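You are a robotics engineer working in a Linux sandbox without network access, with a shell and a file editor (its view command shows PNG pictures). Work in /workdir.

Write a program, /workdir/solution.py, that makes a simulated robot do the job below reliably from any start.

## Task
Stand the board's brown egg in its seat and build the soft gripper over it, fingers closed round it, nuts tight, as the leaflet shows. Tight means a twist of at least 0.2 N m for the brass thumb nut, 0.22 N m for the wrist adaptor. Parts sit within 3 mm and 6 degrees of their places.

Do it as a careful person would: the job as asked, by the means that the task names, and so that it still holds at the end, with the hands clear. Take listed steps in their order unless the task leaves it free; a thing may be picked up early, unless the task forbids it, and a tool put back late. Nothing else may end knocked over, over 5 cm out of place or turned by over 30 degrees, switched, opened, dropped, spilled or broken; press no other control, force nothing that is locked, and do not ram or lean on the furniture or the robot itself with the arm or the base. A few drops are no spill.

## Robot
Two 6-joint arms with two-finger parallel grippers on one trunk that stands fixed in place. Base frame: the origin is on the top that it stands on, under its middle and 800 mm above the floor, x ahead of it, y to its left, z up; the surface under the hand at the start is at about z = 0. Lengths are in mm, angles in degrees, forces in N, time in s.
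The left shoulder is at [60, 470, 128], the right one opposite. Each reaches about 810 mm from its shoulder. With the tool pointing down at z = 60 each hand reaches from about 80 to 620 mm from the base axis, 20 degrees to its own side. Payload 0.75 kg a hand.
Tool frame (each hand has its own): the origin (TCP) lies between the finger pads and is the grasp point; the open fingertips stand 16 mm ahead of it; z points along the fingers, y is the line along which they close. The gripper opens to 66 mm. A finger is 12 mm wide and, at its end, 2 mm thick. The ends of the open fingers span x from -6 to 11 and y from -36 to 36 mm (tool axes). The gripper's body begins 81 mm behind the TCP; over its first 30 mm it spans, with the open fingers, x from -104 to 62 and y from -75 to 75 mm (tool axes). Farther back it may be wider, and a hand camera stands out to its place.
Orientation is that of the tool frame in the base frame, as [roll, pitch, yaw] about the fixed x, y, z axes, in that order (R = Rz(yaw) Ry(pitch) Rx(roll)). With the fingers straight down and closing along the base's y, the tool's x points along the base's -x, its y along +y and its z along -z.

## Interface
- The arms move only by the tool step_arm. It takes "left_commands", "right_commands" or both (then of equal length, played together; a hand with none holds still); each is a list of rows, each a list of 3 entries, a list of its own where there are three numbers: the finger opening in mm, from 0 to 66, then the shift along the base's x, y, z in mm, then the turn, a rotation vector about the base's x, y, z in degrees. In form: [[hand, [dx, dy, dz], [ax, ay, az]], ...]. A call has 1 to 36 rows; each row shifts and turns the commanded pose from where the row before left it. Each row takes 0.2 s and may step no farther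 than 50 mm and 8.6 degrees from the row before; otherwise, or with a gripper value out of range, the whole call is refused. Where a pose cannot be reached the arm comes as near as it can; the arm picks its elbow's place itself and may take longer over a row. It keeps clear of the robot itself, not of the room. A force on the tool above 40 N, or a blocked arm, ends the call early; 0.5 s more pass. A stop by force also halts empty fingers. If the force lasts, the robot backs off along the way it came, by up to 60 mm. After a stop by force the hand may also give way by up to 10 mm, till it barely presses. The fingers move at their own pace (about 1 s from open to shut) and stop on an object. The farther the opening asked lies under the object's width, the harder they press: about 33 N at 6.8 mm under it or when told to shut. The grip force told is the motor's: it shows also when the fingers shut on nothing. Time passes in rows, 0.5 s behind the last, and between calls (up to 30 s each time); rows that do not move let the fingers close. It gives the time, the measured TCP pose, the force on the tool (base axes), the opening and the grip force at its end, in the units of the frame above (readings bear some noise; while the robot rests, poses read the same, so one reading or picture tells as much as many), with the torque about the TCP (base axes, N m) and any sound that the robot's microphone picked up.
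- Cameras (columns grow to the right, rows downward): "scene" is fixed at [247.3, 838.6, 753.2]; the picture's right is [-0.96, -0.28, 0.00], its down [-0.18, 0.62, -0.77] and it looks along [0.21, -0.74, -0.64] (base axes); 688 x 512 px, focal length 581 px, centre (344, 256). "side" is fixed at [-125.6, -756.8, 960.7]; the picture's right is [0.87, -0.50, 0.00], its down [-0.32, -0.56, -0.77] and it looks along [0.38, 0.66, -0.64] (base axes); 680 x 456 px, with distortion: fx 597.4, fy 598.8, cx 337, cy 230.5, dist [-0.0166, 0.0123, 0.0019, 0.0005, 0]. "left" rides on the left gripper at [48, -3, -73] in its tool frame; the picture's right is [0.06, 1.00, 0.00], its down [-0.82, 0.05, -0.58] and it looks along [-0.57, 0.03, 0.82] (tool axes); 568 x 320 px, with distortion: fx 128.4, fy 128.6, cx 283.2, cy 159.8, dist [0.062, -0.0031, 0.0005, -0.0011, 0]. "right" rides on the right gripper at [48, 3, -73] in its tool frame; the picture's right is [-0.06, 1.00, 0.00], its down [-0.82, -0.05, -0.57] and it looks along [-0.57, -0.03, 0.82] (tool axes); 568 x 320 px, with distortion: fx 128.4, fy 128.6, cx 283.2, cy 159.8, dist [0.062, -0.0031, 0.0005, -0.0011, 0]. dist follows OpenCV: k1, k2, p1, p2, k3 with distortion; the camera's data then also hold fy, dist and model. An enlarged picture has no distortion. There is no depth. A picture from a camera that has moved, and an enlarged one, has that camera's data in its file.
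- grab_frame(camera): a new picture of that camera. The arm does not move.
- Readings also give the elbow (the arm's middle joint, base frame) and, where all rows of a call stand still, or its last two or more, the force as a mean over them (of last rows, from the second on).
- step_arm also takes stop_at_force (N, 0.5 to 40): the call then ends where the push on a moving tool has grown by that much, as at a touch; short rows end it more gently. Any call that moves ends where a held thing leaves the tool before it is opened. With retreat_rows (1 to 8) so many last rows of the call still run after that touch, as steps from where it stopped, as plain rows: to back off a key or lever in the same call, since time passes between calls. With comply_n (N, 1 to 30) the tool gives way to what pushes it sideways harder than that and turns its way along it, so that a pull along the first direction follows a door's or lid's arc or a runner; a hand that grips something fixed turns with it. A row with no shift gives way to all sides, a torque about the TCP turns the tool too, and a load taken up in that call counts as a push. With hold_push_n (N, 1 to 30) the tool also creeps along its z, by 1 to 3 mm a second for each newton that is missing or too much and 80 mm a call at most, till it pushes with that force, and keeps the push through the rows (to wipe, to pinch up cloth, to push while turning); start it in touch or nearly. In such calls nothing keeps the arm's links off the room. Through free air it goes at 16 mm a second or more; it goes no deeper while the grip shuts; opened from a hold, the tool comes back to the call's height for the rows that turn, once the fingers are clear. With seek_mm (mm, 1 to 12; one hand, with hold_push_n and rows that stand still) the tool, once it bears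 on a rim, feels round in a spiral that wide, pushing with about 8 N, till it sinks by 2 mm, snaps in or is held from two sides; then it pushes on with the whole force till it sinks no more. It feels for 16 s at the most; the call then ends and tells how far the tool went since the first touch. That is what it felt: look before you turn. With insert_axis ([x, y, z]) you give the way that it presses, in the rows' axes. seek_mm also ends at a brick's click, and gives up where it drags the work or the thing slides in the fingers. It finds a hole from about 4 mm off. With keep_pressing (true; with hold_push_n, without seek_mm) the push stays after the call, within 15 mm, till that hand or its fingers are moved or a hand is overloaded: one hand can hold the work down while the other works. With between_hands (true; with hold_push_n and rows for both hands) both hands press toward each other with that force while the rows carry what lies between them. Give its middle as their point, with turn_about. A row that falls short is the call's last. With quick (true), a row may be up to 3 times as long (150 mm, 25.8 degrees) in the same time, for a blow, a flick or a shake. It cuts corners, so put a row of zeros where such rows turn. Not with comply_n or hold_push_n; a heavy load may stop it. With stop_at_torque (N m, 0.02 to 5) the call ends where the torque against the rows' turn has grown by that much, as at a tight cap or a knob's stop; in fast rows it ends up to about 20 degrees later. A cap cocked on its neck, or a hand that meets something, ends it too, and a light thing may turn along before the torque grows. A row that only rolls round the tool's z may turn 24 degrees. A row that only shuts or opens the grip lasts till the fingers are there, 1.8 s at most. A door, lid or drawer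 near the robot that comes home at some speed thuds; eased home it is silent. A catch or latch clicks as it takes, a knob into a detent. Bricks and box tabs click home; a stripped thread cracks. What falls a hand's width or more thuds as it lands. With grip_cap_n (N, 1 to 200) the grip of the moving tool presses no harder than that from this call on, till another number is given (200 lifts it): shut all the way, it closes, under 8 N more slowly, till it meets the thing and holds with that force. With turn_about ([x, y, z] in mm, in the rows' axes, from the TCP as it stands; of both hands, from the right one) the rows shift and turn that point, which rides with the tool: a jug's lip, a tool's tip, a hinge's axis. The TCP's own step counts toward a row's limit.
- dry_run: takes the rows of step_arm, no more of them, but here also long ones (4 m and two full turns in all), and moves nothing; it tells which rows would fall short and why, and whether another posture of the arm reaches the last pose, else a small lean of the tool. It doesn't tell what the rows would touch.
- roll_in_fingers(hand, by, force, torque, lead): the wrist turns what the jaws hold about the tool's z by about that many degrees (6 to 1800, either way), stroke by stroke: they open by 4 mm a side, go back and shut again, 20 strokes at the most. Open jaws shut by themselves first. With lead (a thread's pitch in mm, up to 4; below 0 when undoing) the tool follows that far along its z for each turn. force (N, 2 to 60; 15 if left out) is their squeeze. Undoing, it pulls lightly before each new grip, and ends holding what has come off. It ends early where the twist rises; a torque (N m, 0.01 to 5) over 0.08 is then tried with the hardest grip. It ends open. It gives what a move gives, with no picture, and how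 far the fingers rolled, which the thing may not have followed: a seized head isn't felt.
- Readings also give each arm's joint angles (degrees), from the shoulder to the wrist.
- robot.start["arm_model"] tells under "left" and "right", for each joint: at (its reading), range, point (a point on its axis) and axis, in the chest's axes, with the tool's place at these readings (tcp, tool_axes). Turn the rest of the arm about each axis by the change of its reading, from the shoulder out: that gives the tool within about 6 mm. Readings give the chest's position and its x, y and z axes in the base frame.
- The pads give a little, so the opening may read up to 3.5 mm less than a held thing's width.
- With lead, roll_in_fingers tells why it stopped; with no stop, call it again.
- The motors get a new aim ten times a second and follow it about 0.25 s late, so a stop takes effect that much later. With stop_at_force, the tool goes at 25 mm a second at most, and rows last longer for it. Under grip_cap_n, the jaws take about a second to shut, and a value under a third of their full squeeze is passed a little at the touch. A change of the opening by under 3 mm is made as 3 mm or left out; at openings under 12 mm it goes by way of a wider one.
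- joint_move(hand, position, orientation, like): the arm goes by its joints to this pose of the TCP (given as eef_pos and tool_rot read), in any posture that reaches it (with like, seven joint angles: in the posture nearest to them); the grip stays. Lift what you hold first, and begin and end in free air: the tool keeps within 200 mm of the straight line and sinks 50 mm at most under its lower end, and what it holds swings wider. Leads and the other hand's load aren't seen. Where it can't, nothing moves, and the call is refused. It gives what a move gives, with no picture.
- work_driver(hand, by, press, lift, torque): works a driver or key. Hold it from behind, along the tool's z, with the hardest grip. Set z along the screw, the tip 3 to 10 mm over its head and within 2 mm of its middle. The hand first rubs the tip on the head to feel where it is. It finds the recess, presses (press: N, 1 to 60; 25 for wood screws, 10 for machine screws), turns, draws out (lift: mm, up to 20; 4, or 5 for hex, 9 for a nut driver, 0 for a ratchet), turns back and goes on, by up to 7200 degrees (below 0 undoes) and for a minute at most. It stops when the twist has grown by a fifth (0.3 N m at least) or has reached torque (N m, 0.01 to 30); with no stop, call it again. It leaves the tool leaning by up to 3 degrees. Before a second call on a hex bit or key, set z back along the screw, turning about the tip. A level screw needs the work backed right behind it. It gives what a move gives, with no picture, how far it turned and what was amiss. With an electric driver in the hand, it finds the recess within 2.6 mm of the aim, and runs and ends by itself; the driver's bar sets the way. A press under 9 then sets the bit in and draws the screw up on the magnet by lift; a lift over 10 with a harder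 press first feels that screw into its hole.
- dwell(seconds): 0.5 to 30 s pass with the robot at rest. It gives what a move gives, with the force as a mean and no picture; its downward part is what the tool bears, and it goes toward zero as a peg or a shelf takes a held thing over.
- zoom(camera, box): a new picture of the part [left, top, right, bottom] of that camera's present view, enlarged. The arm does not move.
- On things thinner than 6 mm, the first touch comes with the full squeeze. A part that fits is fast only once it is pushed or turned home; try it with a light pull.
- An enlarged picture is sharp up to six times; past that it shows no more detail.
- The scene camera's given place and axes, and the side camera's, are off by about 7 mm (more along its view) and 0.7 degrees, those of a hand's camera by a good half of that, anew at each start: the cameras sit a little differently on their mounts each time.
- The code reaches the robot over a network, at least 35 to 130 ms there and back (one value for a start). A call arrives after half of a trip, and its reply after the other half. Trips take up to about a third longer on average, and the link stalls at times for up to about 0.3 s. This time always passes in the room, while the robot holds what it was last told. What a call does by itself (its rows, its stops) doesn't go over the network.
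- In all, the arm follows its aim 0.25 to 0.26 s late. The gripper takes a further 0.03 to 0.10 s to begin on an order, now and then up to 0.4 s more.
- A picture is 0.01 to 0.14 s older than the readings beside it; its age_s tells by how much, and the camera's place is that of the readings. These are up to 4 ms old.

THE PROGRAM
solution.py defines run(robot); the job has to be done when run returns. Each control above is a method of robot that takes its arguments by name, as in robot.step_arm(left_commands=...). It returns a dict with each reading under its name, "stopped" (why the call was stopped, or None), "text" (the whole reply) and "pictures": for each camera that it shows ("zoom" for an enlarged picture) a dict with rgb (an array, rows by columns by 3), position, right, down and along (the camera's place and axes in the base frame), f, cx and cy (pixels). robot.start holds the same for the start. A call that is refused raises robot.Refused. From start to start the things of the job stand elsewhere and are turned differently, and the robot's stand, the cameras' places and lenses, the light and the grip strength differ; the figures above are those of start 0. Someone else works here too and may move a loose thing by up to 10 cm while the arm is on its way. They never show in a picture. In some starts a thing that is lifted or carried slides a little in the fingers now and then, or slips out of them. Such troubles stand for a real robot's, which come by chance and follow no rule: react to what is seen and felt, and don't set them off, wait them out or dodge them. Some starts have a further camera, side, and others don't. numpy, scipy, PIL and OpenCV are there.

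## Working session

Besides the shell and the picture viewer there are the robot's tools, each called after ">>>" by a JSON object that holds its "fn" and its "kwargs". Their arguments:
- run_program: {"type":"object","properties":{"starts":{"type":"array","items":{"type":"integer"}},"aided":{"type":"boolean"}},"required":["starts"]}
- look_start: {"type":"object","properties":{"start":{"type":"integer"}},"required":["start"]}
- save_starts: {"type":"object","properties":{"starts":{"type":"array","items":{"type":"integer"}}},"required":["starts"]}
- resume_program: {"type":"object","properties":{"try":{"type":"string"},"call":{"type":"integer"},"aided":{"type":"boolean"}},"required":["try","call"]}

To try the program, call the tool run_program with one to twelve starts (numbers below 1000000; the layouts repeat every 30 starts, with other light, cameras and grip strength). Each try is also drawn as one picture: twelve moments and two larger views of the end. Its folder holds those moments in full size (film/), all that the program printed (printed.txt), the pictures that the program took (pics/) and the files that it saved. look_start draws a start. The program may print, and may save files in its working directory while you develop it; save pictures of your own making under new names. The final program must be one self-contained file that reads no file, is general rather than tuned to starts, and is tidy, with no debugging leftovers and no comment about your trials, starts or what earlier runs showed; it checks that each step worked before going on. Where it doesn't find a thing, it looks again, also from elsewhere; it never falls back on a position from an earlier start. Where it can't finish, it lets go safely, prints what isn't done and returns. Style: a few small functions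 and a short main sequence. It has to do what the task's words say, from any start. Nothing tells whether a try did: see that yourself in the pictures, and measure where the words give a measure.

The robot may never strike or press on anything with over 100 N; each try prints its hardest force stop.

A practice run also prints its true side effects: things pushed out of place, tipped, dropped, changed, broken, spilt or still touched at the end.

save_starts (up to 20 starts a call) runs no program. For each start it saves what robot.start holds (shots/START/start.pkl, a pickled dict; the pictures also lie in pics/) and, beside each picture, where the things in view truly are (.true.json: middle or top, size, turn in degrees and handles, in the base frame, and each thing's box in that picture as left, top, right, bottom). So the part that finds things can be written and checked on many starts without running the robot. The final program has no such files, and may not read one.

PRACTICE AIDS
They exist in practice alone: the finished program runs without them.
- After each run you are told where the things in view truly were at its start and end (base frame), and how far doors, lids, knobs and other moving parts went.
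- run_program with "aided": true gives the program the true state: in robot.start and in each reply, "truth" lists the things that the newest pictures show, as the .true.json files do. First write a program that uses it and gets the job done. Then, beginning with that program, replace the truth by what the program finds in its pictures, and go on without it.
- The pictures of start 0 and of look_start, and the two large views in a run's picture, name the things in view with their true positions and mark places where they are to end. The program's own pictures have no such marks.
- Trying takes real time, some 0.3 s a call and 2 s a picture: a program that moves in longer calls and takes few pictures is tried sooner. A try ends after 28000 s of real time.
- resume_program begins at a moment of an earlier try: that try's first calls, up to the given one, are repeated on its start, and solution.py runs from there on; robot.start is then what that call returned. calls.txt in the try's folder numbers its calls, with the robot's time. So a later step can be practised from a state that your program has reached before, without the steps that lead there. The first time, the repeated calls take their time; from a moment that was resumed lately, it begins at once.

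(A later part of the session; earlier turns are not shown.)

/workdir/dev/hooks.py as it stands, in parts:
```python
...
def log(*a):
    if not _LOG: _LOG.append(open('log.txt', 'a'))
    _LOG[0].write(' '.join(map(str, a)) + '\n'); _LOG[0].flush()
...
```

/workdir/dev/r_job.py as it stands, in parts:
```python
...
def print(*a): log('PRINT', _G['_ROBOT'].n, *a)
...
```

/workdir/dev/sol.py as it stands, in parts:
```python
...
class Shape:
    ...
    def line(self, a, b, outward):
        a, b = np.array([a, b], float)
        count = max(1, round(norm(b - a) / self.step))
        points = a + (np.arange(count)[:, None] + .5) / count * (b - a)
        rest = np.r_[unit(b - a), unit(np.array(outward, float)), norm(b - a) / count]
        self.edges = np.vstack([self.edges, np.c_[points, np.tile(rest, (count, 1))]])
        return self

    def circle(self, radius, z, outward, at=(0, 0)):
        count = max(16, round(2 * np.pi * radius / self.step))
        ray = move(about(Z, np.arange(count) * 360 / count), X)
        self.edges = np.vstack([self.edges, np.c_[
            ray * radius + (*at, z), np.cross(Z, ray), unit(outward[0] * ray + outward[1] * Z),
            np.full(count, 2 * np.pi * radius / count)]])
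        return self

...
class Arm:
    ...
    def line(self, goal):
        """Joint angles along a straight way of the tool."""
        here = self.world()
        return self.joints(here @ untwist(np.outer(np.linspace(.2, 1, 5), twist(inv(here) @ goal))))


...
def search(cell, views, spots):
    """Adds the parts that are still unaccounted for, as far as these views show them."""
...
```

```bash
cd /workdir; grep -hE "^    (wind|tighten|stroke)|^FIT|PRINT|see .* nut" runs/043_start61/log.txt | cut -c1-215 | sed -n 14,100p
```

```text
    stroke left worth 2.3 lean 24 angle 52
    stroke right worth 2.7 lean 24 angle 60
   see 334 right nut True score 0.82 seen 209 sur 1 step [ 0.  -0.   0.2 -0.8  0.5 -0. ] doubt [0.3 0.4 1.5 1.  1.  0.1]
   see 339 right nut True score 0.80 seen 210 sur 1 step [-0.1 -0.   0.  -0.6  0.1  0. ] doubt [0.3 0.3 0.5 0.6 0.6 0.1]
   see 343 right nut True score 0.83 seen 122 sur 3 step [-0.1 -0.1  0.3 -0.6  0.1  0. ] doubt [0.2 0.3 0.4 0.5 0.5 0.1]
    wind 346 t 450 [-0.6,0.3,6.5 F-8,-8,0 T0.13/0.09 w24.3] -> [-4.8,4.0,11.5 F-8,-14,-13 T0.00/0.17 w24.3] tilt 2.5 stand [-0.7  0.6  0.1] h 167.0 
   see 348 right nut True score 0.83 seen 121 sur 6 step [-0.   0.1  1.2  0.3 -0.2  0.1] doubt [0.2 0.3 0.5 0.5 0.5 0.1]
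    wind 355 t 462 [0.2,2.7,0.1 F9,11,5 T-0.04/0.03 w24.1] -> [0.7,2.0,-0.4 F-5,-9,0 T0.02/0.11 w24.1] tilt 0.6 stand [-0.3  0.8  0.7] h 167.7 
   see 357 right nut True score 0.84 seen 121 sur 2 step [ 0.1 -0.   0.2 -0.5 -0.2  0. ] doubt [0.2 0.3 0.5 0.5 0.5 0.1]
    wind 364 t 474 [-0.1,-1.0,5.2 F9,10,0 T-0.03/-0.03 w24.1] -> [-1.8,0.7,4.8 F-6,-9,3 T0.10/0.12 w24.1] tilt 1.4 stand [0.1 0.8 0.9] h 167.6 
   see 366 right nut True score 0.84 seen 120 sur 1 step [-0.   0.1 -0.  -0.1 -0.3  0. ] doubt [0.2 0.4 0.5 0.5 0.5 0.1]
    wind 373 t 485 [-0.2,-0.5,5.2 F4,5,0 T0.01/0.01 w24.3] -> [-1.4,0.4,5.4 F-5,-11,0 T-0.01/0.12 w24.3] tilt 0.2 stand [0.3 0.7 0.9] h 167.4 
   see 375 right nut True score 0.85 seen 121 sur 1 step [ 0.1 -0.   0.  -0.3 -0.2 -0. ] doubt [0.2 0.4 0.6 0.5 0.5 0.1]
    wind 382 t 496 [-0.2,-0.5,5.0 F6,7,0 T-0.05/-0.06 w24.1] -> [-1.6,0.9,4.9 F-7,-10,1 T0.02/0.14 w24.1] tilt 0.6 stand [0.3 0.6 0.8] h 167.2 
   see 384 right nut True score 0.85 seen 118 sur 1 step [-0.1  0.2 -0.1  0.2 -0.2  0. ] doubt [0.2 0.4 0.6 0.5 0.5 0.1]
    wind 391 t 507 [-0.5,-1.6,6.2 F-3,-2,-1 T-0.16/-0.16 w24.1] -> [-3.4,-0.6,7.2 F-8,-12,-5 T-0.02/0.12 w24.3] tilt 0.9 stand [0.4 0.7 0.8] h 166.9 
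   see 393 right nut True score 0.84 seen 120 sur 4 step [-0.3  0.2 -0.4  0.1 -0.3  0. ] doubt [0.2 0.4 0.6 0.5 0.5 0.1]
    wind 398 t 516 [0.2,2.9,1.3 F8,9,6 T-0.06/-0.02 w24.3] -> [1.5,1.1,1.4 F-6,-9,-2 T0.04/0.13 w24.3] tilt 0.3 stand [0.6 0.6 0.7] h 166.5 
   see 400 right nut True score 0.84 seen 121 sur 1 step [-0.1  0.  -0.1 -0.2 -0.3 -0. ] doubt [0.2 0.4 0.6 0.5 0.5 0.1]
    wind 407 t 526 [-0.3,-0.9,6.7 F6,4,-0 T0.04/0.08 w24.3] -> [-1.2,0.2,6.3 F-6,-6,0 T0.10/0.17 w24.3] tilt 0.6 stand [0.7 0.6 0.5] h 166.2 
   see 409 right nut True score 0.85 seen 118 sur 1 step [-0.1  0.1 -0.1 -0.2 -0.2  0. ] doubt [0.2 0.4 0.6 0.5 0.5 0.1]
    wind 416 t 536 [0.0,-0.2,5.5 F7,7,0 T0.06/0.09 w24.9] -> [-0.6,0.7,5.5 F-6,-11,1 T-0.04/0.08 w24.9] tilt 1.0 stand [0.7 0.5 0.4] h 166.0 
   see 418 right nut True score 0.85 seen 120 sur 0 step [-0.1  0.   0.1 -0.2  0.   0. ] doubt [0.2 0.4 0.6 0.5 0.5 0.1]
    wind 425 t 548 [0.0,-2.2,5.0 F3,3,1 T0.06/0.05 w24.9] -> [-2.5,-0.7,5.2 F-6,-10,-2 T-0.09/0.11 w25.1] tilt 0.5 stand [0.7 0.5 0.5] h 165.9 
   see 427 right nut True score 0.85 seen 121 sur 0 step [-0.  -0.  -0.1 -0.2  0.1 -0. ] doubt [0.2 0.4 0.6 0.5 0.5 0.1]
    wind 434 t 560 [-0.2,-0.5,7.2 F6,5,-1 T0.03/0.04 w24.8] -> [-0.7,0.4,6.6 F-7,-9,1 T0.02/0.11 w24.8] tilt 1.0 stand [0.8 0.5 0.5] h 165.6 
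   see 436 right nut True score 0.84 seen 120 sur 0 step [-0.   0.1 -0.  -0.  -0.   0. ] doubt [0.2 0.4 0.6 0.5 0.5 0.1]
    wind 443 t 572 [0.5,1.8,7.8 F-8,-9,0 T0.04/0.03 w24.8] -> [-4.0,5.7,14.0 F-5,-7,-10 T0.01/0.16 w24.9] tilt 2.0 stand [0.7 0.6 0.4] h 165.4 
   see 445 right nut True score 0.83 seen 122 sur 3 step [ 0.2 -0.2  0.4  0.4  0.2 -0. ] doubt [0.2 0.4 0.6 0.5 0.5 0.1]
    wind 452 t 584 [0.8,-1.4,3.6 F12,13,5 T-0.06/-0.05 w24.8] -> [-1.4,0.2,3.3 F-6,-10,-0 T-0.00/0.13 w24.8] tilt 0.1 stand [1.9 0.8 0.8] h 165.5 
   see 454 right nut True score 0.84 seen 120 sur 1 step [ 0.2 -0.   0.   0.1  0.1 -0. ] doubt [0.2 0.4 0.6 0.5 0.5 0.1]
    wind 461 t 595 [0.5,-1.5,5.2 F1,-1,-1 T-0.08/-0.08 w24.8] -> [-1.4,0.0,5.1 F-7,-9,-4 T0.01/0.16 w24.8] tilt 0.1 stand [2.4 0.6 1. ] h 165.2 
   see 463 right nut True score 0.84 seen 120 sur 0 step [ 0.   0.  -0.1  0.2  0.1  0. ] doubt [0.2 0.4 0.6 0.5 0.5 0.1]
    wind 468 t 605 [1.3,1.5,7.3 F4,4,8 T-0.08/-0.05 w24.8] -> [0.2,-0.2,8.2 F-9,-13,-13 T-0.01/0.12 w24.6] tilt 1.6 stand [2.6 0.5 0.9] h 165.0 
   see 470 right nut True score 0.84 seen 126 sur 1 step [ 0.1  0.4 -0.5 -0.3  0.2  0.1] doubt [0.3 0.6 0.7 0.5 0.5 0.2]
    wind 477 t 616 [0.6,-0.1,8.0 F-6,-8,-0 T-0.03/0.01 w24.3] -> [0.9,0.2,8.5 F-8,-12,-8 T-0.00/0.12 w24.3] tilt 1.4 stand [ 3.9 -0.9 -1.2] h 164.6 
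   see 479 right nut True score 0.83 seen 121 sur 1 step [-0.1  0.2 -0.3 -0.4  0.1  0. ] doubt [0.2 0.5 0.6 0.5 0.5 0.2]
    wind 486 t 627 [0.6,-2.3,5.9 F2,2,-1 T0.06/0.06 w24.1] -> [-0.6,-1.4,5.9 F-6,-11,-0 T-0.06/0.13 w24.3] tilt 0.2 stand [ 4.1 -0.8 -0.9] h 164.3 
   see 488 right nut True score 0.85 seen 119 sur 1 step [ 0.   0.  -0.   0.5  0.2  0. ] doubt [0.2 0.5 0.6 0.5 0.5 0.2]
    wind 495 t 638 [0.7,-1.5,6.1 F-0,-0,0 T-0.08/-0.08 w24.3] -> [-1.5,-1.4,7.9 F-8,-14,-6 T-0.07/0.14 w24.4] tilt 1.2 stand [ 4.2 -0.7 -1. ] h 164.1 
   see 497 right nut True score 0.84 seen 120 sur 3 step [-0.3  0.  -0.3  0.3 -0.2 -0. ] doubt [0.2 0.5 0.6 0.5 0.5 0.1]
    wind 501 t 647 [0.7,-1.6,6.5 F8,8,0 T-0.03/-0.04 w24.3] -> [0.3,-1.1,6.0 F-7,-10,1 T0.12/0.15 w24.3] tilt 0.8 stand [ 4.3 -0.5 -1. ] h 163.8 
   see 503 right nut True score 0.85 seen 120 sur 0 step [-0.1 -0.  -0.1  0.  -0.1 -0. ] doubt [0.2 0.4 0.6 0.5 0.5 0.1]
    wind 510 t 659 [1.0,-0.5,-0.1 F11,11,3 T-0.06/-0.01 w24.4] -> [1.2,-0.5,-1.2 F-5,-7,4 T0.06/0.12 w24.4] tilt 0.9 stand [ 4.4 -0.3 -1. ] h 163.5 
   see 512 right nut True score 0.84 seen 119 sur 3 step [-0.1 -0.2 -0.6  0.2 -0.  -0.1] doubt [0.2 0.4 0.6 0.5 0.5 0.1]
    wind 517 t 667 [0.6,-2.1,7.0 F6,7,0 T0.05/0.08 w24.3] -> [-0.1,-1.3,6.7 F-5,-12,0 T-0.06/0.07 w24.3] tilt 0.7 stand [ 4.4 -0.1 -0.9] h 163.0 
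   see 519 right nut True score 0.83 seen 120 sur 1 step [-0.1 -0.1 -0.   0.3  0.1 -0. ] doubt [0.2 0.4 0.6 0.5 0.5 0.1]
    wind 526 t 678 [0.8,-0.7,2.6 F10,11,5 T-0.11/-0.06 w24.3] -> [0.7,-0.8,2.5 F-6,-11,-0 T0.07/0.14 w24.3] tilt 0.3 stand [ 4.4  0.1 -0.9] h 162.8 
   see 528 right nut True score 0.84 seen 121 sur 1 step [-0.1 -0.1  0.   0.2  0.1 -0. ] doubt [0.2 0.4 0.6 0.5 0.5 0.1]
    wind 534 t 689 [0.9,-0.9,6.2 F-9,-11,0 T-0.06/-0.05 w24.3] -> [-2.3,2.2,11.0 F-10,-13,-14 T-0.03/0.17 w24.4] tilt 1.7 stand [ 4.3  0.  -1. ] h 162.7 
   see 536 right nut True score 0.81 seen 128 sur 3 step [ 0.2  0.   0.8  0.1 -0.2  0.1] doubt [0.3 0.6 0.7 0.5 0.5 0.2]
    wind 543 t 702 [7.2,-3.1,7.3 F14,10,2 T-0.02/-0.02 w21.4] -> [23.3,-22.0,5.0 F4,-6,0 T0.12/0.16 w19.3] tilt 1.7 stand [ 3.7 -3.8 -0.8] h 163.1 
   see 545 right nut False score 0.30 seen 95 sur 6 step [ 1.2 -1.2 -1.1  0.5  0.2 -0.2] doubt [0.9 1.  1.1 0.5 0.5 0.4]
PRINT 548 Once more: the fingers missed the nut.
   see 564 right nut True score 0.85 seen 171 sur 1 step [1.2 0.9 0.3 0.2 0.  0. ] doubt [1.6 1.6 1.6 2.5 2.5 0.1]
    stroke left worth 0.5 lean 40 angle 22
    stroke right worth 4.0 lean 24 angle 90
   see 567 right nut True score 0.81 seen 209 sur 1 step [-0.2  0.  -0.8 -0.6  0.3 -0. ] doubt [0.4 0.4 1.5 1.  1.  0.1]
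   see 572 right nut True score 0.74 seen 212 sur 8 step [-0.1  0.1  0.3  1.6  0.7  0. ] doubt [0.2 0.3 0.5 0.6 0.6 0.1]
   see 576 right nut True score 0.84 seen 123 sur 2 step [-0.2 -0.1  0.4  0.1  0.3  0. ] doubt [0.2 0.3 0.4 0.5 0.5 0.1]
    wind 579 t 746 [-0.4,1.1,6.3 F5,3,5 T-0.05/-0.01 w24.4] -> [0.3,0.8,6.4 F-8,-11,-9 T0.01/0.12 w24.3] tilt 1.3 stand [ 15.8 -18.4 -12.7] h 162.7 
   see 581 right nut True score 0.83 seen 129 sur 2 step [ 0.  -0.1 -0.1 -0.5 -0.3 -0. ] doubt [0.2 0.5 0.6 0.5 0.5 0.2]
    wind 588 t 759 [0.7,-1.5,5.6 F6,7,0 T-0.05/-0.07 w24.4] -> [-1.3,-0.2,5.0 F-2,-7,0 T0.23/0.18 w24.4] tilt 0.7 stand [ 17.5 -20.8 -15.5] h 162.3 
   see 590 right nut True score 0.84 seen 122 sur 1 step [ 0.1  0.  -0.  -0.3  0.1 -0. ] doubt [0.2 0.4 0.6 0.5 0.5 0.1]
    wind 594 t 769 [0.7,-2.1,5.6 F-9,-6,0 T-0.06/-0.12 w24.4] -> [-8.4,3.5,12.6 F-8,-13,-12 T0.05/0.17 w24.3] tilt 3.0 stand [ 17.6 -20.8 -15.5] h 162.0 
   see 596 right nut True score 0.82 seen 136 sur 1 step [-0.  -0.1 -0.1 -0.2 -0.3 -0. ] doubt [0.3 1.1 1.3 0.6 0.5 0.2]
    wind 601 t 783 [1.4,-0.4,7.8 F9,9,1 T-0.05/-0.06 w24.3] -> [0.2,0.3,7.5 F-2,-4,3 T0.11/0.14 w24.3] tilt 0.7 stand [ 23.  -26.  -20.5] h 161.7 
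   see 603 right nut True score 0.85 seen 120 sur 2 step [-0.   0.  -0.1 -0.6 -0.2 -0. ] doubt [0.3 0.7 0.7 0.5 0.5 0.2]
    wind 609 t 794 [1.4,-1.8,6.6 F-3,-3,-2 T-0.05/-0.10 w24.1] -> [-0.4,-0.0,6.5 F-10,-13,-4 T-0.01/0.13 w24.3] tilt 1.7 stand [ 22.6 -23.3 -20.6] h 161.4 
   see 611 right nut True score 0.85 seen 119 sur 1 step [ 0.1  0.  -0.  -0.3 -0.3 -0. ] doubt [0.2 0.6 0.7 0.5 0.5 0.2]
    wind 618 t 806 [1.1,-0.5,9.4 F2,1,0 T0.04/0.06 w24.3] -> [0.4,0.2,9.6 F-7,-9,0 T0.05/0.18 w24.3] tilt 0.2 stand [ 22.7 -23.2 -20.6] h 161.1 
   see 620 right nut True score 0.84 seen 118 sur 1 step [ 0.   0.1 -0.1 -0.5 -0.3 -0. ] doubt [0.2 0.5 0.7 0.5 0.5 0.2]
    wind 627 t 819 [1.3,-1.7,9.2 F-3,-2,-1 T-0.09/-0.12 w24.1] -> [-0.6,-0.5,9.4 F-6,-11,-2 T-0.02/0.11 w24.3] tilt 1.0 stand [ 22.8 -23.1 -20.6] h 160.7 
   see 629 right nut True score 0.83 seen 120 sur 0 step [ 0.1 -0.  -0.2 -0.1 -0.  -0. ] doubt [0.2 0.5 0.7 0.5 0.5 0.1]
    wind 634 t 830 [1.1,-0.8,8.2 F-2,-2,1 T-0.10/-0.10 w24.3] -> [-0.9,-0.7,9.2 F-7,-13,-6 T0.03/0.13 w24.3] tilt 1.6 stand [ 22.8 -23.6 -20.7] h 160.2 
   see 636 right nut True score 0.84 seen 116 sur 1 step [-0.  -0.1 -0.1 -0.1 -0.3 -0. ] doubt [0.2 0.5 0.7 0.5 0.5 0.1]
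    wind 640 t 840 [1.4,-1.5,5.9 F3,2,0 T-0.08/-0.05 w24.8] -> [0.3,-1.0,5.8 F5,6,6 T-0.12/-0.15 w24.4] tilt 0.2 stand [ 22.7 -23.6 -21. ] h 159.9  (right hand): the torque grew by the amount asked; t
    tighten 642 True [0.2,-1.1,6.0 F-6,-8,-2 T0.24/0.31 w24.4] [0.0,-1.1,6.1 F-5,-10,-2 T0.30/0.39 w24.4]
   see 650 right nut True score 0.84 seen 152 sur 4 step [-0.2 -0.  -0.4 -0.2  0.6 -0.1] doubt [0.2 0.3 0.4 0.4 0.4 0.1]
FIT nut 2
   see 657 left nut True score 0.82 seen 179 sur 3 step [ 1.2 -0.7 -0.8 -3.2 -1.1 -0. ] doubt [1.6 1.5 1.5 2.5 2.5 0.1]
   see 660 left nut True score 0.83 seen 210 sur 11 step [-0.   0.7 -0.5  1.6 -0.5  0. ] doubt [0.3 0.6 1.3 0.9 0.9 0.1]
   see 665 left nut True score 0.83 seen 205 sur 5 step [-0.2  0.5  0.3  0.7 -0.2  0. ] doubt [0.3 0.4 0.6 0.6 0.6 0.1]
   see 673 left nut True score 0.79 seen 184 sur 0 step [ 0.   0.1  0.1 -0.1 -0.3  0. ] doubt [0.9 1.  1.2 3.2 3.1 0. ]
   see 676 left nut True score 0.83 seen 137 sur 1 step [ 0.2  0.2 -0.1  0.4 -0.3  0. ] doubt [0.5 0.6 0.7 0.8 0.8 0. ]
   see 679 left nut True score 0.83 seen 145 sur 0 step [ 0.1  0.1  0.1 -0.  -0.1 -0. ] doubt [0.4 0.5 0.6 0.7 0.7 0. ]
   see 682 left nut True score 0.82 seen 161 sur 0 step [-0.   0.   0.  -0.1 -0.   0. ] doubt [0.4 0.5 0.6 0.6 0.6 0. ]
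```

```bash
cd /workdir; cat > /tmp/fz.py <<'E'
import re,glob,numpy as np
import matplotlib
E
python3 -c "import matplotlib" 2>&1; cat > /tmp/fz.py <<'E'
import re,glob,numpy as np,cv2
im=np.full((500,1500,3),255,np.uint8)
for k,pat in enumerate(('watch','press','wind')):
    P=[]
    for f in glob.glob('/workdir/runs/04[0-9]*/log.txt'):
        for l in open(f):
            if l.startswith('    '+pat):
                if pat=='wind':
                    for m in re.findall(r'F(-?\d+),(-?\d+),(-?\d+)',l): P.append(np.array(m,float)+np.random.uniform(-.4,.4,3))
                else:
                    m=re.search(r' F \[([^\]]*)\]',l); P.append([float(x) for x in m.group(1).split()])
    P=np.array(P); r=np.hypot(P[:,0],P[:,1])*np.sign(P[:,0])
    cv2.line(im,(k*500,250),(k*500+500,250),(200,200,200)); cv2.line(im,(k*500+250,0),(k*500+250,500),(200,200,200))
    for a,b in zip(r,P[:,2]): cv2.circle(im,(int(k*500+250+a*10),int(250-b*10)),2,(0,0,200),-1)
    print(pat,len(P))
cv2.imwrite('/workdir/pics/m.png',im)
E
python3 /tmp/fz.py
```

```text
Traceback (most recent call last):
  File "<string>", line 1, in <module>
    import matplotlib
ModuleNotFoundError: No module named 'matplotlib'
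watch 1059
press 713
wind 460
```

View /workdir/pics/m.png

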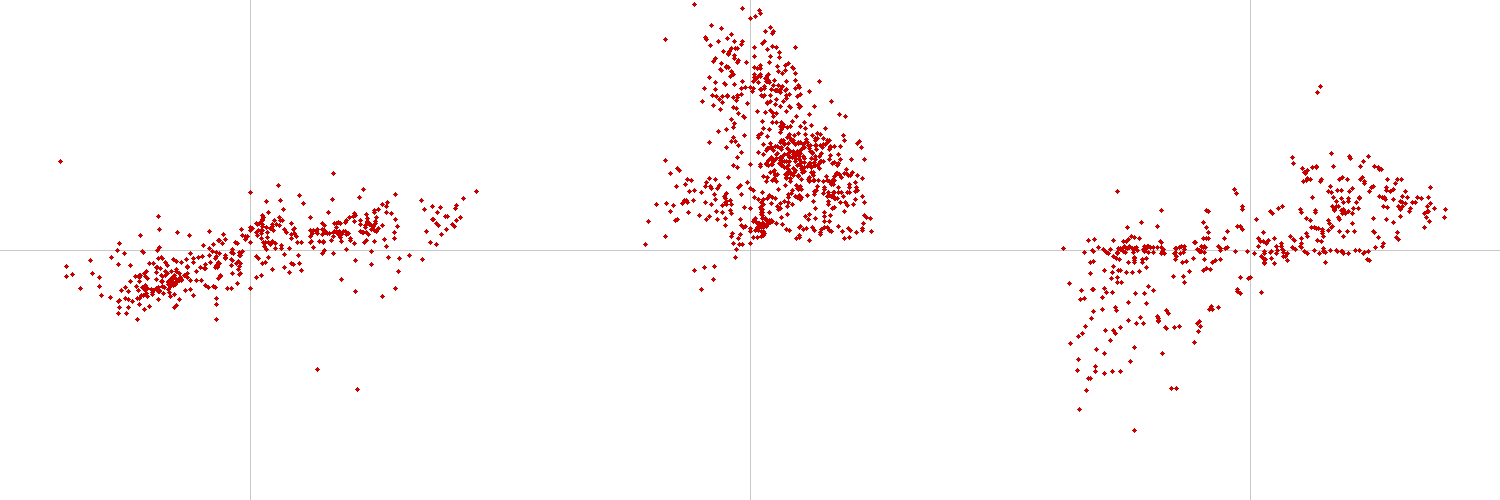

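```bash
cd /workdir; for s in 62 65 69 73 79 80 88; do echo "== $s"; awk '/^FIT finger 1/,/^FIT ring 1/' runs/043_start$s/log.txt | grep -E "^FIT|^slide|misfit [0-9.]+ mm [0-9.]+ deg \[|PRINT|^pick|^put_down" | sed 's/doubt \[[^]]*\]//; s/calls //; s/cpu [0-9.]* //' | cut -c1-150; done
```

```text
== 62
FIT finger 1
pick finger 266-280 t 362 back 50 width 18.0 off [-1.   0.3  0.4  1.1  1.1 -0.3]
PRINT 291 Once more: the finger lies wrongly in the fingers.
put_down 299-327 t 397 
pick finger 327-340 t 408 back 50 width 18.0 off [ 0.2  0.2 -0.1  0.6  1.  -0.2]
slide 359-424 t 476 
    misfit 2.7 mm 1.1 deg [ 0.9 -0.4 -2.4  0.5  0.7 -0.7]  stand [-0.3  0.8 -0.4] board [362.  -52.9  -0.3]
PRINT 441 Once more: the finger does not sit right.
pick finger 451-467 t 522 back 50 width 18.0 off [-0.9  0.3  0.2  0.9  0.5 -0.2]
slide 467-472 t 524 
    misfit 1.0 mm 1.2 deg [ 0.6  0.  -0.7  1.1  0.2  0.3]  stand [-0.4  0.2 -0.3] board [361.2 -52.   -0.3]
FIT finger 2
pick finger 483-494 t 550 back 50 width 18.0 off [ 0.9 -0.3  0.5 -1.3 -0.7  0.1]
slide 514-591 t 624 
    misfit 1.5 mm 1.1 deg [-1.  -0.9 -0.7  0.7  0.9  0.2]  stand [-5.6  1.7  2.4] board [359.6 -54.7  -0.2]
FIT finger 3
pick finger 605-621 t 660 back 50 width 17.8 off [ 0.4  0.   3.8  0.   0.2 -0.2]
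slide 640-798 t 793 
    misfit 1.1 mm 1.0 deg [-0.4  0.8  0.7  0.7  0.1 -0.7]  stand [-4.7  3.6  2.2] board [359.  -55.4  -0.1]
FIT ring 1
== 65
FIT finger 1
pick finger 88-102 t 175 back 50 width 13.9 off [-0.7 -0.2 -0.8 -0.8  0.5 -0.8]
slide 121-156 t 215 
    misfit 1.0 mm 0.3 deg [-0.5  0.4  0.8  0.2  0.2  0. ]  stand [-0.5 -0.1 -0. ] board [363.9   2.7  -0.1]
FIT finger 2
pick finger 164-175 t 234 back 50 width 3.6 off [ 0.7 -0.5 -0.8 -2.   0.  -0.1]
slide 194-371 t 380 
    misfit 1.1 mm 2.5 deg [-0.7  0.5 -0.8  0.1  0.8 -2.3]  stand [-0.7 -4.2  0. ] board [358.8  -4.   -0. ]
FIT finger 3
pick finger 383-396 t 407 back 50 width 13.9 off [ 0.4 -0.2 -0.8 -0.9  0.6 -0.1]
slide 416-469 t 466 
    misfit 0.9 mm 1.8 deg [ 0.2 -0.7 -0.6 -0.8 -1.3  0.9]  stand [-0.6 -3.2 -0. ] board [360.2  -5.4  -0.1]
FIT ring 1
== 69
FIT finger 1
pick finger 225-239 t 303 back 50 width 14.0 off [-1.  -0.4  0.9 -1.3  0.9  0.1]
slide 258-295 t 348 
    misfit 0.5 mm 0.4 deg [-0.4  0.4  0.1  0.2  0.2 -0.3]  stand [-0.6 -0.1 -0. ] board [362.5  -0.    0.2]
FIT finger 2
pick finger 303-315 t 369 back 50 width 3.8 off [ 0.1  0.2 -0.4  0.7 -0.5 -0.1]
slide 335-416 t 445 
    misfit 3.6 mm 1.9 deg [-1.7  2.2  2.7  1.2  1.4  0.1]  stand [-2.  -0.   0.5] board [361.5  -2.1  -0. ]
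PRINT 433 Once more: the finger does not sit right.
pick finger 442-455 t 493 back 50 width 14.0 off [-0.1  0.2 -0.2  1.  -1.   0.6]
slide 455-460 t 495 
    misfit 0.9 mm 0.7 deg [ 0.8  0.5  0.   0.2 -0.1  0.6]  stand [ 0.2  0.2 -0.1] board [359.5  -2.9   0.2]
FIT finger 3
pick finger 468-481 t 524 back 50 width 13.8 off [-0.3  0.1 -0.5  0.4  0.  -0.2]
slide 500-547 t 575 
    misfit 1.1 mm 1.8 deg [-0.1 -1.  -0.7 -1.5 -0.6 -0.8]  stand [-0.2  0.   0.2] board [359.8  -2.4   0.1]
FIT ring 1
== 73
FIT finger 1
pick finger 265-277 t 345 back 50 width 17.7 off [ 0.6  0.4 -1.3  1.4 -1.3  0.2]
slide 296-402 t 440 
    misfit 0.5 mm 1.3 deg [-0.   0.3 -0.4  0.1 -0.  -1.3]  stand [-1.1 -4.   1.6] board [364.1 247.1   0.2]
FIT finger 2
pick finger 414-430 t 474 back 50 width 17.7 off [ 0.8  0.2  0.9  0.9 -1.   0.1]
slide 449-480 t 509 
    misfit 0.5 mm 0.2 deg [-0.3 -0.4  0.1  0.1  0.   0.1]  stand [-1.4 -4.5  1.5] board [364.9 248.    0.2]
FIT finger 3
pick finger 488-504 t 530 back 50 width 13.8 off [-0.5  0.4  0.2  1.3  1.4 -0.3]
slide 523-569 t 575 
    misfit 0.8 mm 0.5 deg [ 0.3 -0.2 -0.7  0.4 -0.1  0.3]  stand [ 0.1 -4.4  1.7] board [362.  247.2   0.2]
FIT ring 1
== 79
FIT finger 1
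pick finger 275-290 t 370 back 50 width 18.0 off [0.2 0.1 0.4 0.6 1.  0.2]
slide 309-363 t 429 
    misfit 0.6 mm 1.8 deg [ 0.1 -0.1  0.4  0.2  1.7 -0.4]  stand [-1.7  0.2 -0.2] board [361.8 -48.9   0.2]
FIT finger 2
pick finger 371-384 t 454 back 50 width 18.0 off [-1.   0.4 -0.8  1.3  1.5 -0.4]
slide 403-608 t 634 
    misfit 0.8 mm 1.0 deg [-0.3 -0.2 -0.6 -0.9 -0.5 -0. ]  stand [-18.    1.4  10.5] board [352.9 -63.7   0.5]
FIT finger 3
pick finger 622-634 t 666 back 50 width 18.0 off [0.2 0.2 0.4 0.7 1.3 0. ]
slide 653-740 t 743 
    misfit 1.3 mm 1.4 deg [-0.2 -1.1 -0.9 -1.2 -0.6 -0.4]  stand [-18.5   2.1  10.1] board [353.8 -64.    0.6]
FIT ring 1
== 80
FIT finger 1
pick finger 112-128 t 216 back 50 width 13.7 off [ 0.5 -0.3 -0.3 -1.3  1.7 -0.7]
slide 147-242 t 309 
    misfit 0.8 mm 0.6 deg [ 0.2  0.5  0.6  0.3 -0.1 -0.5]  stand [-0.8  1.5  0.3] board [311.6  -1.1  -0. ]
FIT finger 2
pick finger 250-263 t 332 back 50 width 17.8 off [ 0.4  0.2  0.7  0.7  1.2 -0.2]
slide 283-347 t 402 
    misfit 1.0 mm 0.4 deg [-0.5 -0.5 -0.7 -0.3  0.3  0. ]  stand [-0.1 -0.1  0.3] board [310.2  -0.3  -0. ]
FIT finger 3
pick finger 358-370 t 429 back 50 width 17.8 off [-0.   0.3 -0.6  1.1  1.2  0.4]
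PRINT 381 Once more: the finger lies wrongly in the fingers.
put_down 389-416 t 466 
pick finger 416-431 t 478 back 50 width 17.7 off [ 3.   0.2  3.   0.6  0.8 -0.1]
slide 450-616 t 618 
    misfit 1.7 mm 1.9 deg [ 0.7  1.3 -1.2  1.8  0.5  0.3]  stand [-0.4  1.5  0.6] board [310.7   2.9   0. ]
FIT ring 1
== 88
FIT finger 1
pick finger 105-117 t 177 back 50 width 13.8 off [-1.2 -0.3  0.3 -1.1  0.8 -0.3]
slide 136-170 t 218 
    misfit 0.9 mm 0.5 deg [-0.5 -0.   0.8 -0.2  0.4  0.2]  stand [-1.  -0.1 -0.2] board [312.4  52.2   0.2]
FIT finger 2
pick finger 179-191 t 244 back 50 width 4.0 off [ 0.1  0.1  1.3  0.1  0.6 -0.3]
slide 210-398 SETBACK the finger does not go into its slot
PRINT 398 Once more: the finger does not go into its slot.
put_down 414-432 t 428 
PRINT 438 Once more: the finger is not where it was seen.
pick finger 442-455 t 452 back 50 width 3.6 off [ 0.9  0.1 -0.3  0.3 -0.5 -0.8]
slide 474-598 t 560 
    misfit 1.5 mm 2.9 deg [-0.3 -0.1 -1.5 -0.2  0.7 -2.8]  stand [-1.4 -2.3 -0.4] board [308.5  44.7   0.2]
FIT finger 3
PRINT 665 Once more: no hand gets at the finger.
PRINT 669 Once more: no hand gets at the finger.
PRINT 673 Once more: no hand gets at the finger.
FIT ring 1
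```

```bash
cd /workdir; awk '/^FIT finger 2/,/^FIT finger 3/' runs/043_start79/log.txt | grep -E "^    (watch [0-9]+ None|enter|align|holds)|^easiest" | sed 's/stand \[\([^ ]* *\)/st [\1/' | cut -c1-190 | head -70
```

```text
easiest calls 371-371 t 437 cpu 0.5 finger [ 100. -144.  130.] tilt 0 right theta 30 tilt 30 rest None
easiest calls 371-371 t 437 cpu 0.3 finger [ 100. -144.  130.] tilt 0 right theta 30 tilt 30 rest None
    watch 398 None True [53.7  1.2 -1.   0.6  0.5  0.1] F [-5.3 -6.3 -2.3] st [-0.3 -0.4  0.4 -0.  -0.  -0. ]
    watch 401 None True [50.8  0.6 -2.7  0.6  1.6  0.6] F [-2.9 -3.4 -1.8] st [-0.2 -0.4  0.4 -0.  -0.  -0. ]
    watch 404 None True [26.7  0.6  0.2  0.2  0.4  0.2] F [6.8 9.4 1.8] st [-0.2 -0.4  0.5 -0.1 -0.  -0. ]
    watch 412 None True [28.8 -0.  -0.1  0.2 -0.5  0.2] F [-1.8 -3.  -0.8] st [-0.1 -0.1  0.5  0.  -0.1 -0.1]
    align 403-414 [-0.1  0.  -0.2  0.2 -0.2  0.1] doubt [0.2 0.1 0.2 0.2 0.3 0.4]
    enter False 0.6,-0.6,0.3|-8  -1.8,-0.3,-4.2|-0  -2.6,-0.2,-5.3|6  -3.0,0.0,-4.9|-5  -3.9,0.4,-2.9|-4  -4.3,0.6,-2.4|1  -5.9,0.9,-1.0|2  -6.1,0.9,-0.6|-0  -6.2,0.7,-0.2|-2  -5.9,0.2,0.3|7
    watch 431 None True [25.7  0.1 -4.3  0.2  0.1  0.1] F [11.6 16.9  2.4] st [-1.6 -2.1  0.5  0.3 -0.3 -0.1]
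    watch 436 None True [25.8  0.1 -6.1 -0.3  1.4 -0.3] F [12.4 16.5  4.5] st [-3.7 -3.3  0.6  0.7 -0.6  1.1]
    holds 438 False short 24.0 misfit 24.5 mm 1.7 deg
    watch 439 None True [26.2 -0.1 -7.7 -0.3  2.2 -1. ] F [-1.9 -2.8 -5.4] st [-4.8 -4.8  0.6  0.7 -0.6  1.4]
    watch 452 None True [26.  -0.2 -5.5  0.6  4.4 -1.4] F [ 6.2 12.4 -0.7] st [-4.4 -3.3 -0.1  0.5 -0.7  3.4]
    watch 465 None True [28.1  0.  12.9 -0.9 -6.4 -0.3] F [3.4 5.4 0.3] st [-13.2 -10.7  -0.1  -0.2   0.2   2.4]
    align 438-474 [-0.1  0.3 -0.4  0.1 -0.4  0.4] doubt [0.2 0.2 0.3 0.2 0.3 0.4]
    enter False -0.8,0.3,-0.7|-15  -1.1,-1.5,-0.7|-1  -2.5,-1.1,-1.2|-11  -2.5,-1.1,-1.0|-11  -2.5,-0.8,-2.3|5  -2.7,-0.8,-2.2|7  -2.7,-0.7,-2.1|2  -3.3,0.1,-1.5|-3  -3.4,0.1,-1.3|-3  -3.7,0
    watch 491 None True [25.7  0.1 -4.   0.4  1.3 -1.3] F [11.7 17.   3. ] st [-12.1 -11.6   0.1   0.6  -0.4   2.8]
    watch 496 None True [25.9 -0.  -4.7  0.5 -0.3 -1.1] F [11.1 18.2  5.2] st [-14.   -7.8   0.2   1.   -0.9   3.3]
    watch 499 None True [26.  -0.1 -4.3  0.6  0.5 -1.5] F [-2.2  0.1 -3.8] st [-14.1  -8.4   0.2   1.   -0.9   3.7]
    watch 512 None True [25.9 -0.  -2.6  0.1  1.6 -0.7] F [-0.9  0.9 -3.3] st [-14.   -8.2   0.2   1.   -0.8   3.3]
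    watch 525 None True [27.4 -0.3  3.3 -0.4 -1.   0.3] F [ 5.5  6.3 -0.3] st [-16.8  -7.9   0.1   0.3  -0.4   3.8]
    align 498-537 [-2.2  1.4 -3.2 -0.1 -0.6  0. ] doubt [0.3 0.2 0.2 0.3 0.4 0.4]
    enter False -2.4,1.6,-3.1|-14  -2.4,-0.2,-3.6|1  -2.6,-0.3,-3.6|8  -2.8,-0.2,-3.5|-3  -3.4,0.1,-3.1|-2  -4.6,0.3,-1.9|-2  -5.1,0.2,-1.5|-0  -5.6,-0.6,-0.8|2  -5.7,-0.2,-0.0|6  -5.1,0.2,0
    watch 554 None True [25.7  0.1 -3.3 -0.2 -0.4 -0. ] F [ 9.8 17.2  3.4] st [-23.2 -13.6   0.1   0.3  -0.5   5.3]
    watch 559 None True [25.8  0.1 -4.2  0.2  0.3 -2.6] F [10.1 16.7  3.4] st [-24.3 -13.9   0.2   0.3  -0.7   8.8]
    watch 562 None True [25.8 -0.  -5.5  0.2  0.7 -2.7] F [-3.  -1.5 -6.9] st [-25.1 -13.5   0.2   0.3  -0.6   9.7]
    watch 572 None True [28.2  0.2  0.4  0.3 -0.1  0.4] F [-0.5 -0.5 -0.1] st [-24.7 -14.7   0.1   0.2  -0.4   9.8]
    watch 578 None True [27.5  0.1 -0.4  0.1 -0.2  0.5] F [-2.2 -2.5 -0.6] st [-23.6 -14.2   0.   -0.   -0.2   9.8]
    align 561-580 [-1.5  0.2 -0.5  0.1 -0.2  0.5] doubt [0.2 0.1 0.2 0.3 0.4 0.4]
    enter True -0.8,0.3,-0.2|-2  -1.2,0.5,-0.6|-3  -2.4,1.1,-1.0|-5  -3.4,0.7,-1.3|-7  -3.7,0.9,-1.3|-4  -5.2,-1.8,-1.1|3  -5.6,-2.2,-1.1|1  -7.1,-0.7,-0.7|-4
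    watch 593 None True [15.1  0.5 -0.4  0.1  0.4 -0. ] F [6.  6.2 2.7] st [-23.4 -14.3   0.   -0.1  -0.1   9.8]
    watch 598 None True [ 8.4 -0.5 -0.4 -0.2 -0.5 -0.1] F [6.3 8.5 3.5] st [-23.5 -14.5   0.   -0.1  -0.1   9.8]
    watch 603 None True [ 1.   2.4 -0.6 -0.2  0.3  0.1] F [5.3 8.  1.9] st [-23.5 -14.5   0.   -0.1  -0.1   9.8]
    watch 608 None True [-0.1  0.2 -0.7  0.3  0.1  0.1] F [6.8 8.  2.9] st [-23.6 -14.6   0.   -0.1  -0.1   9.7]
```

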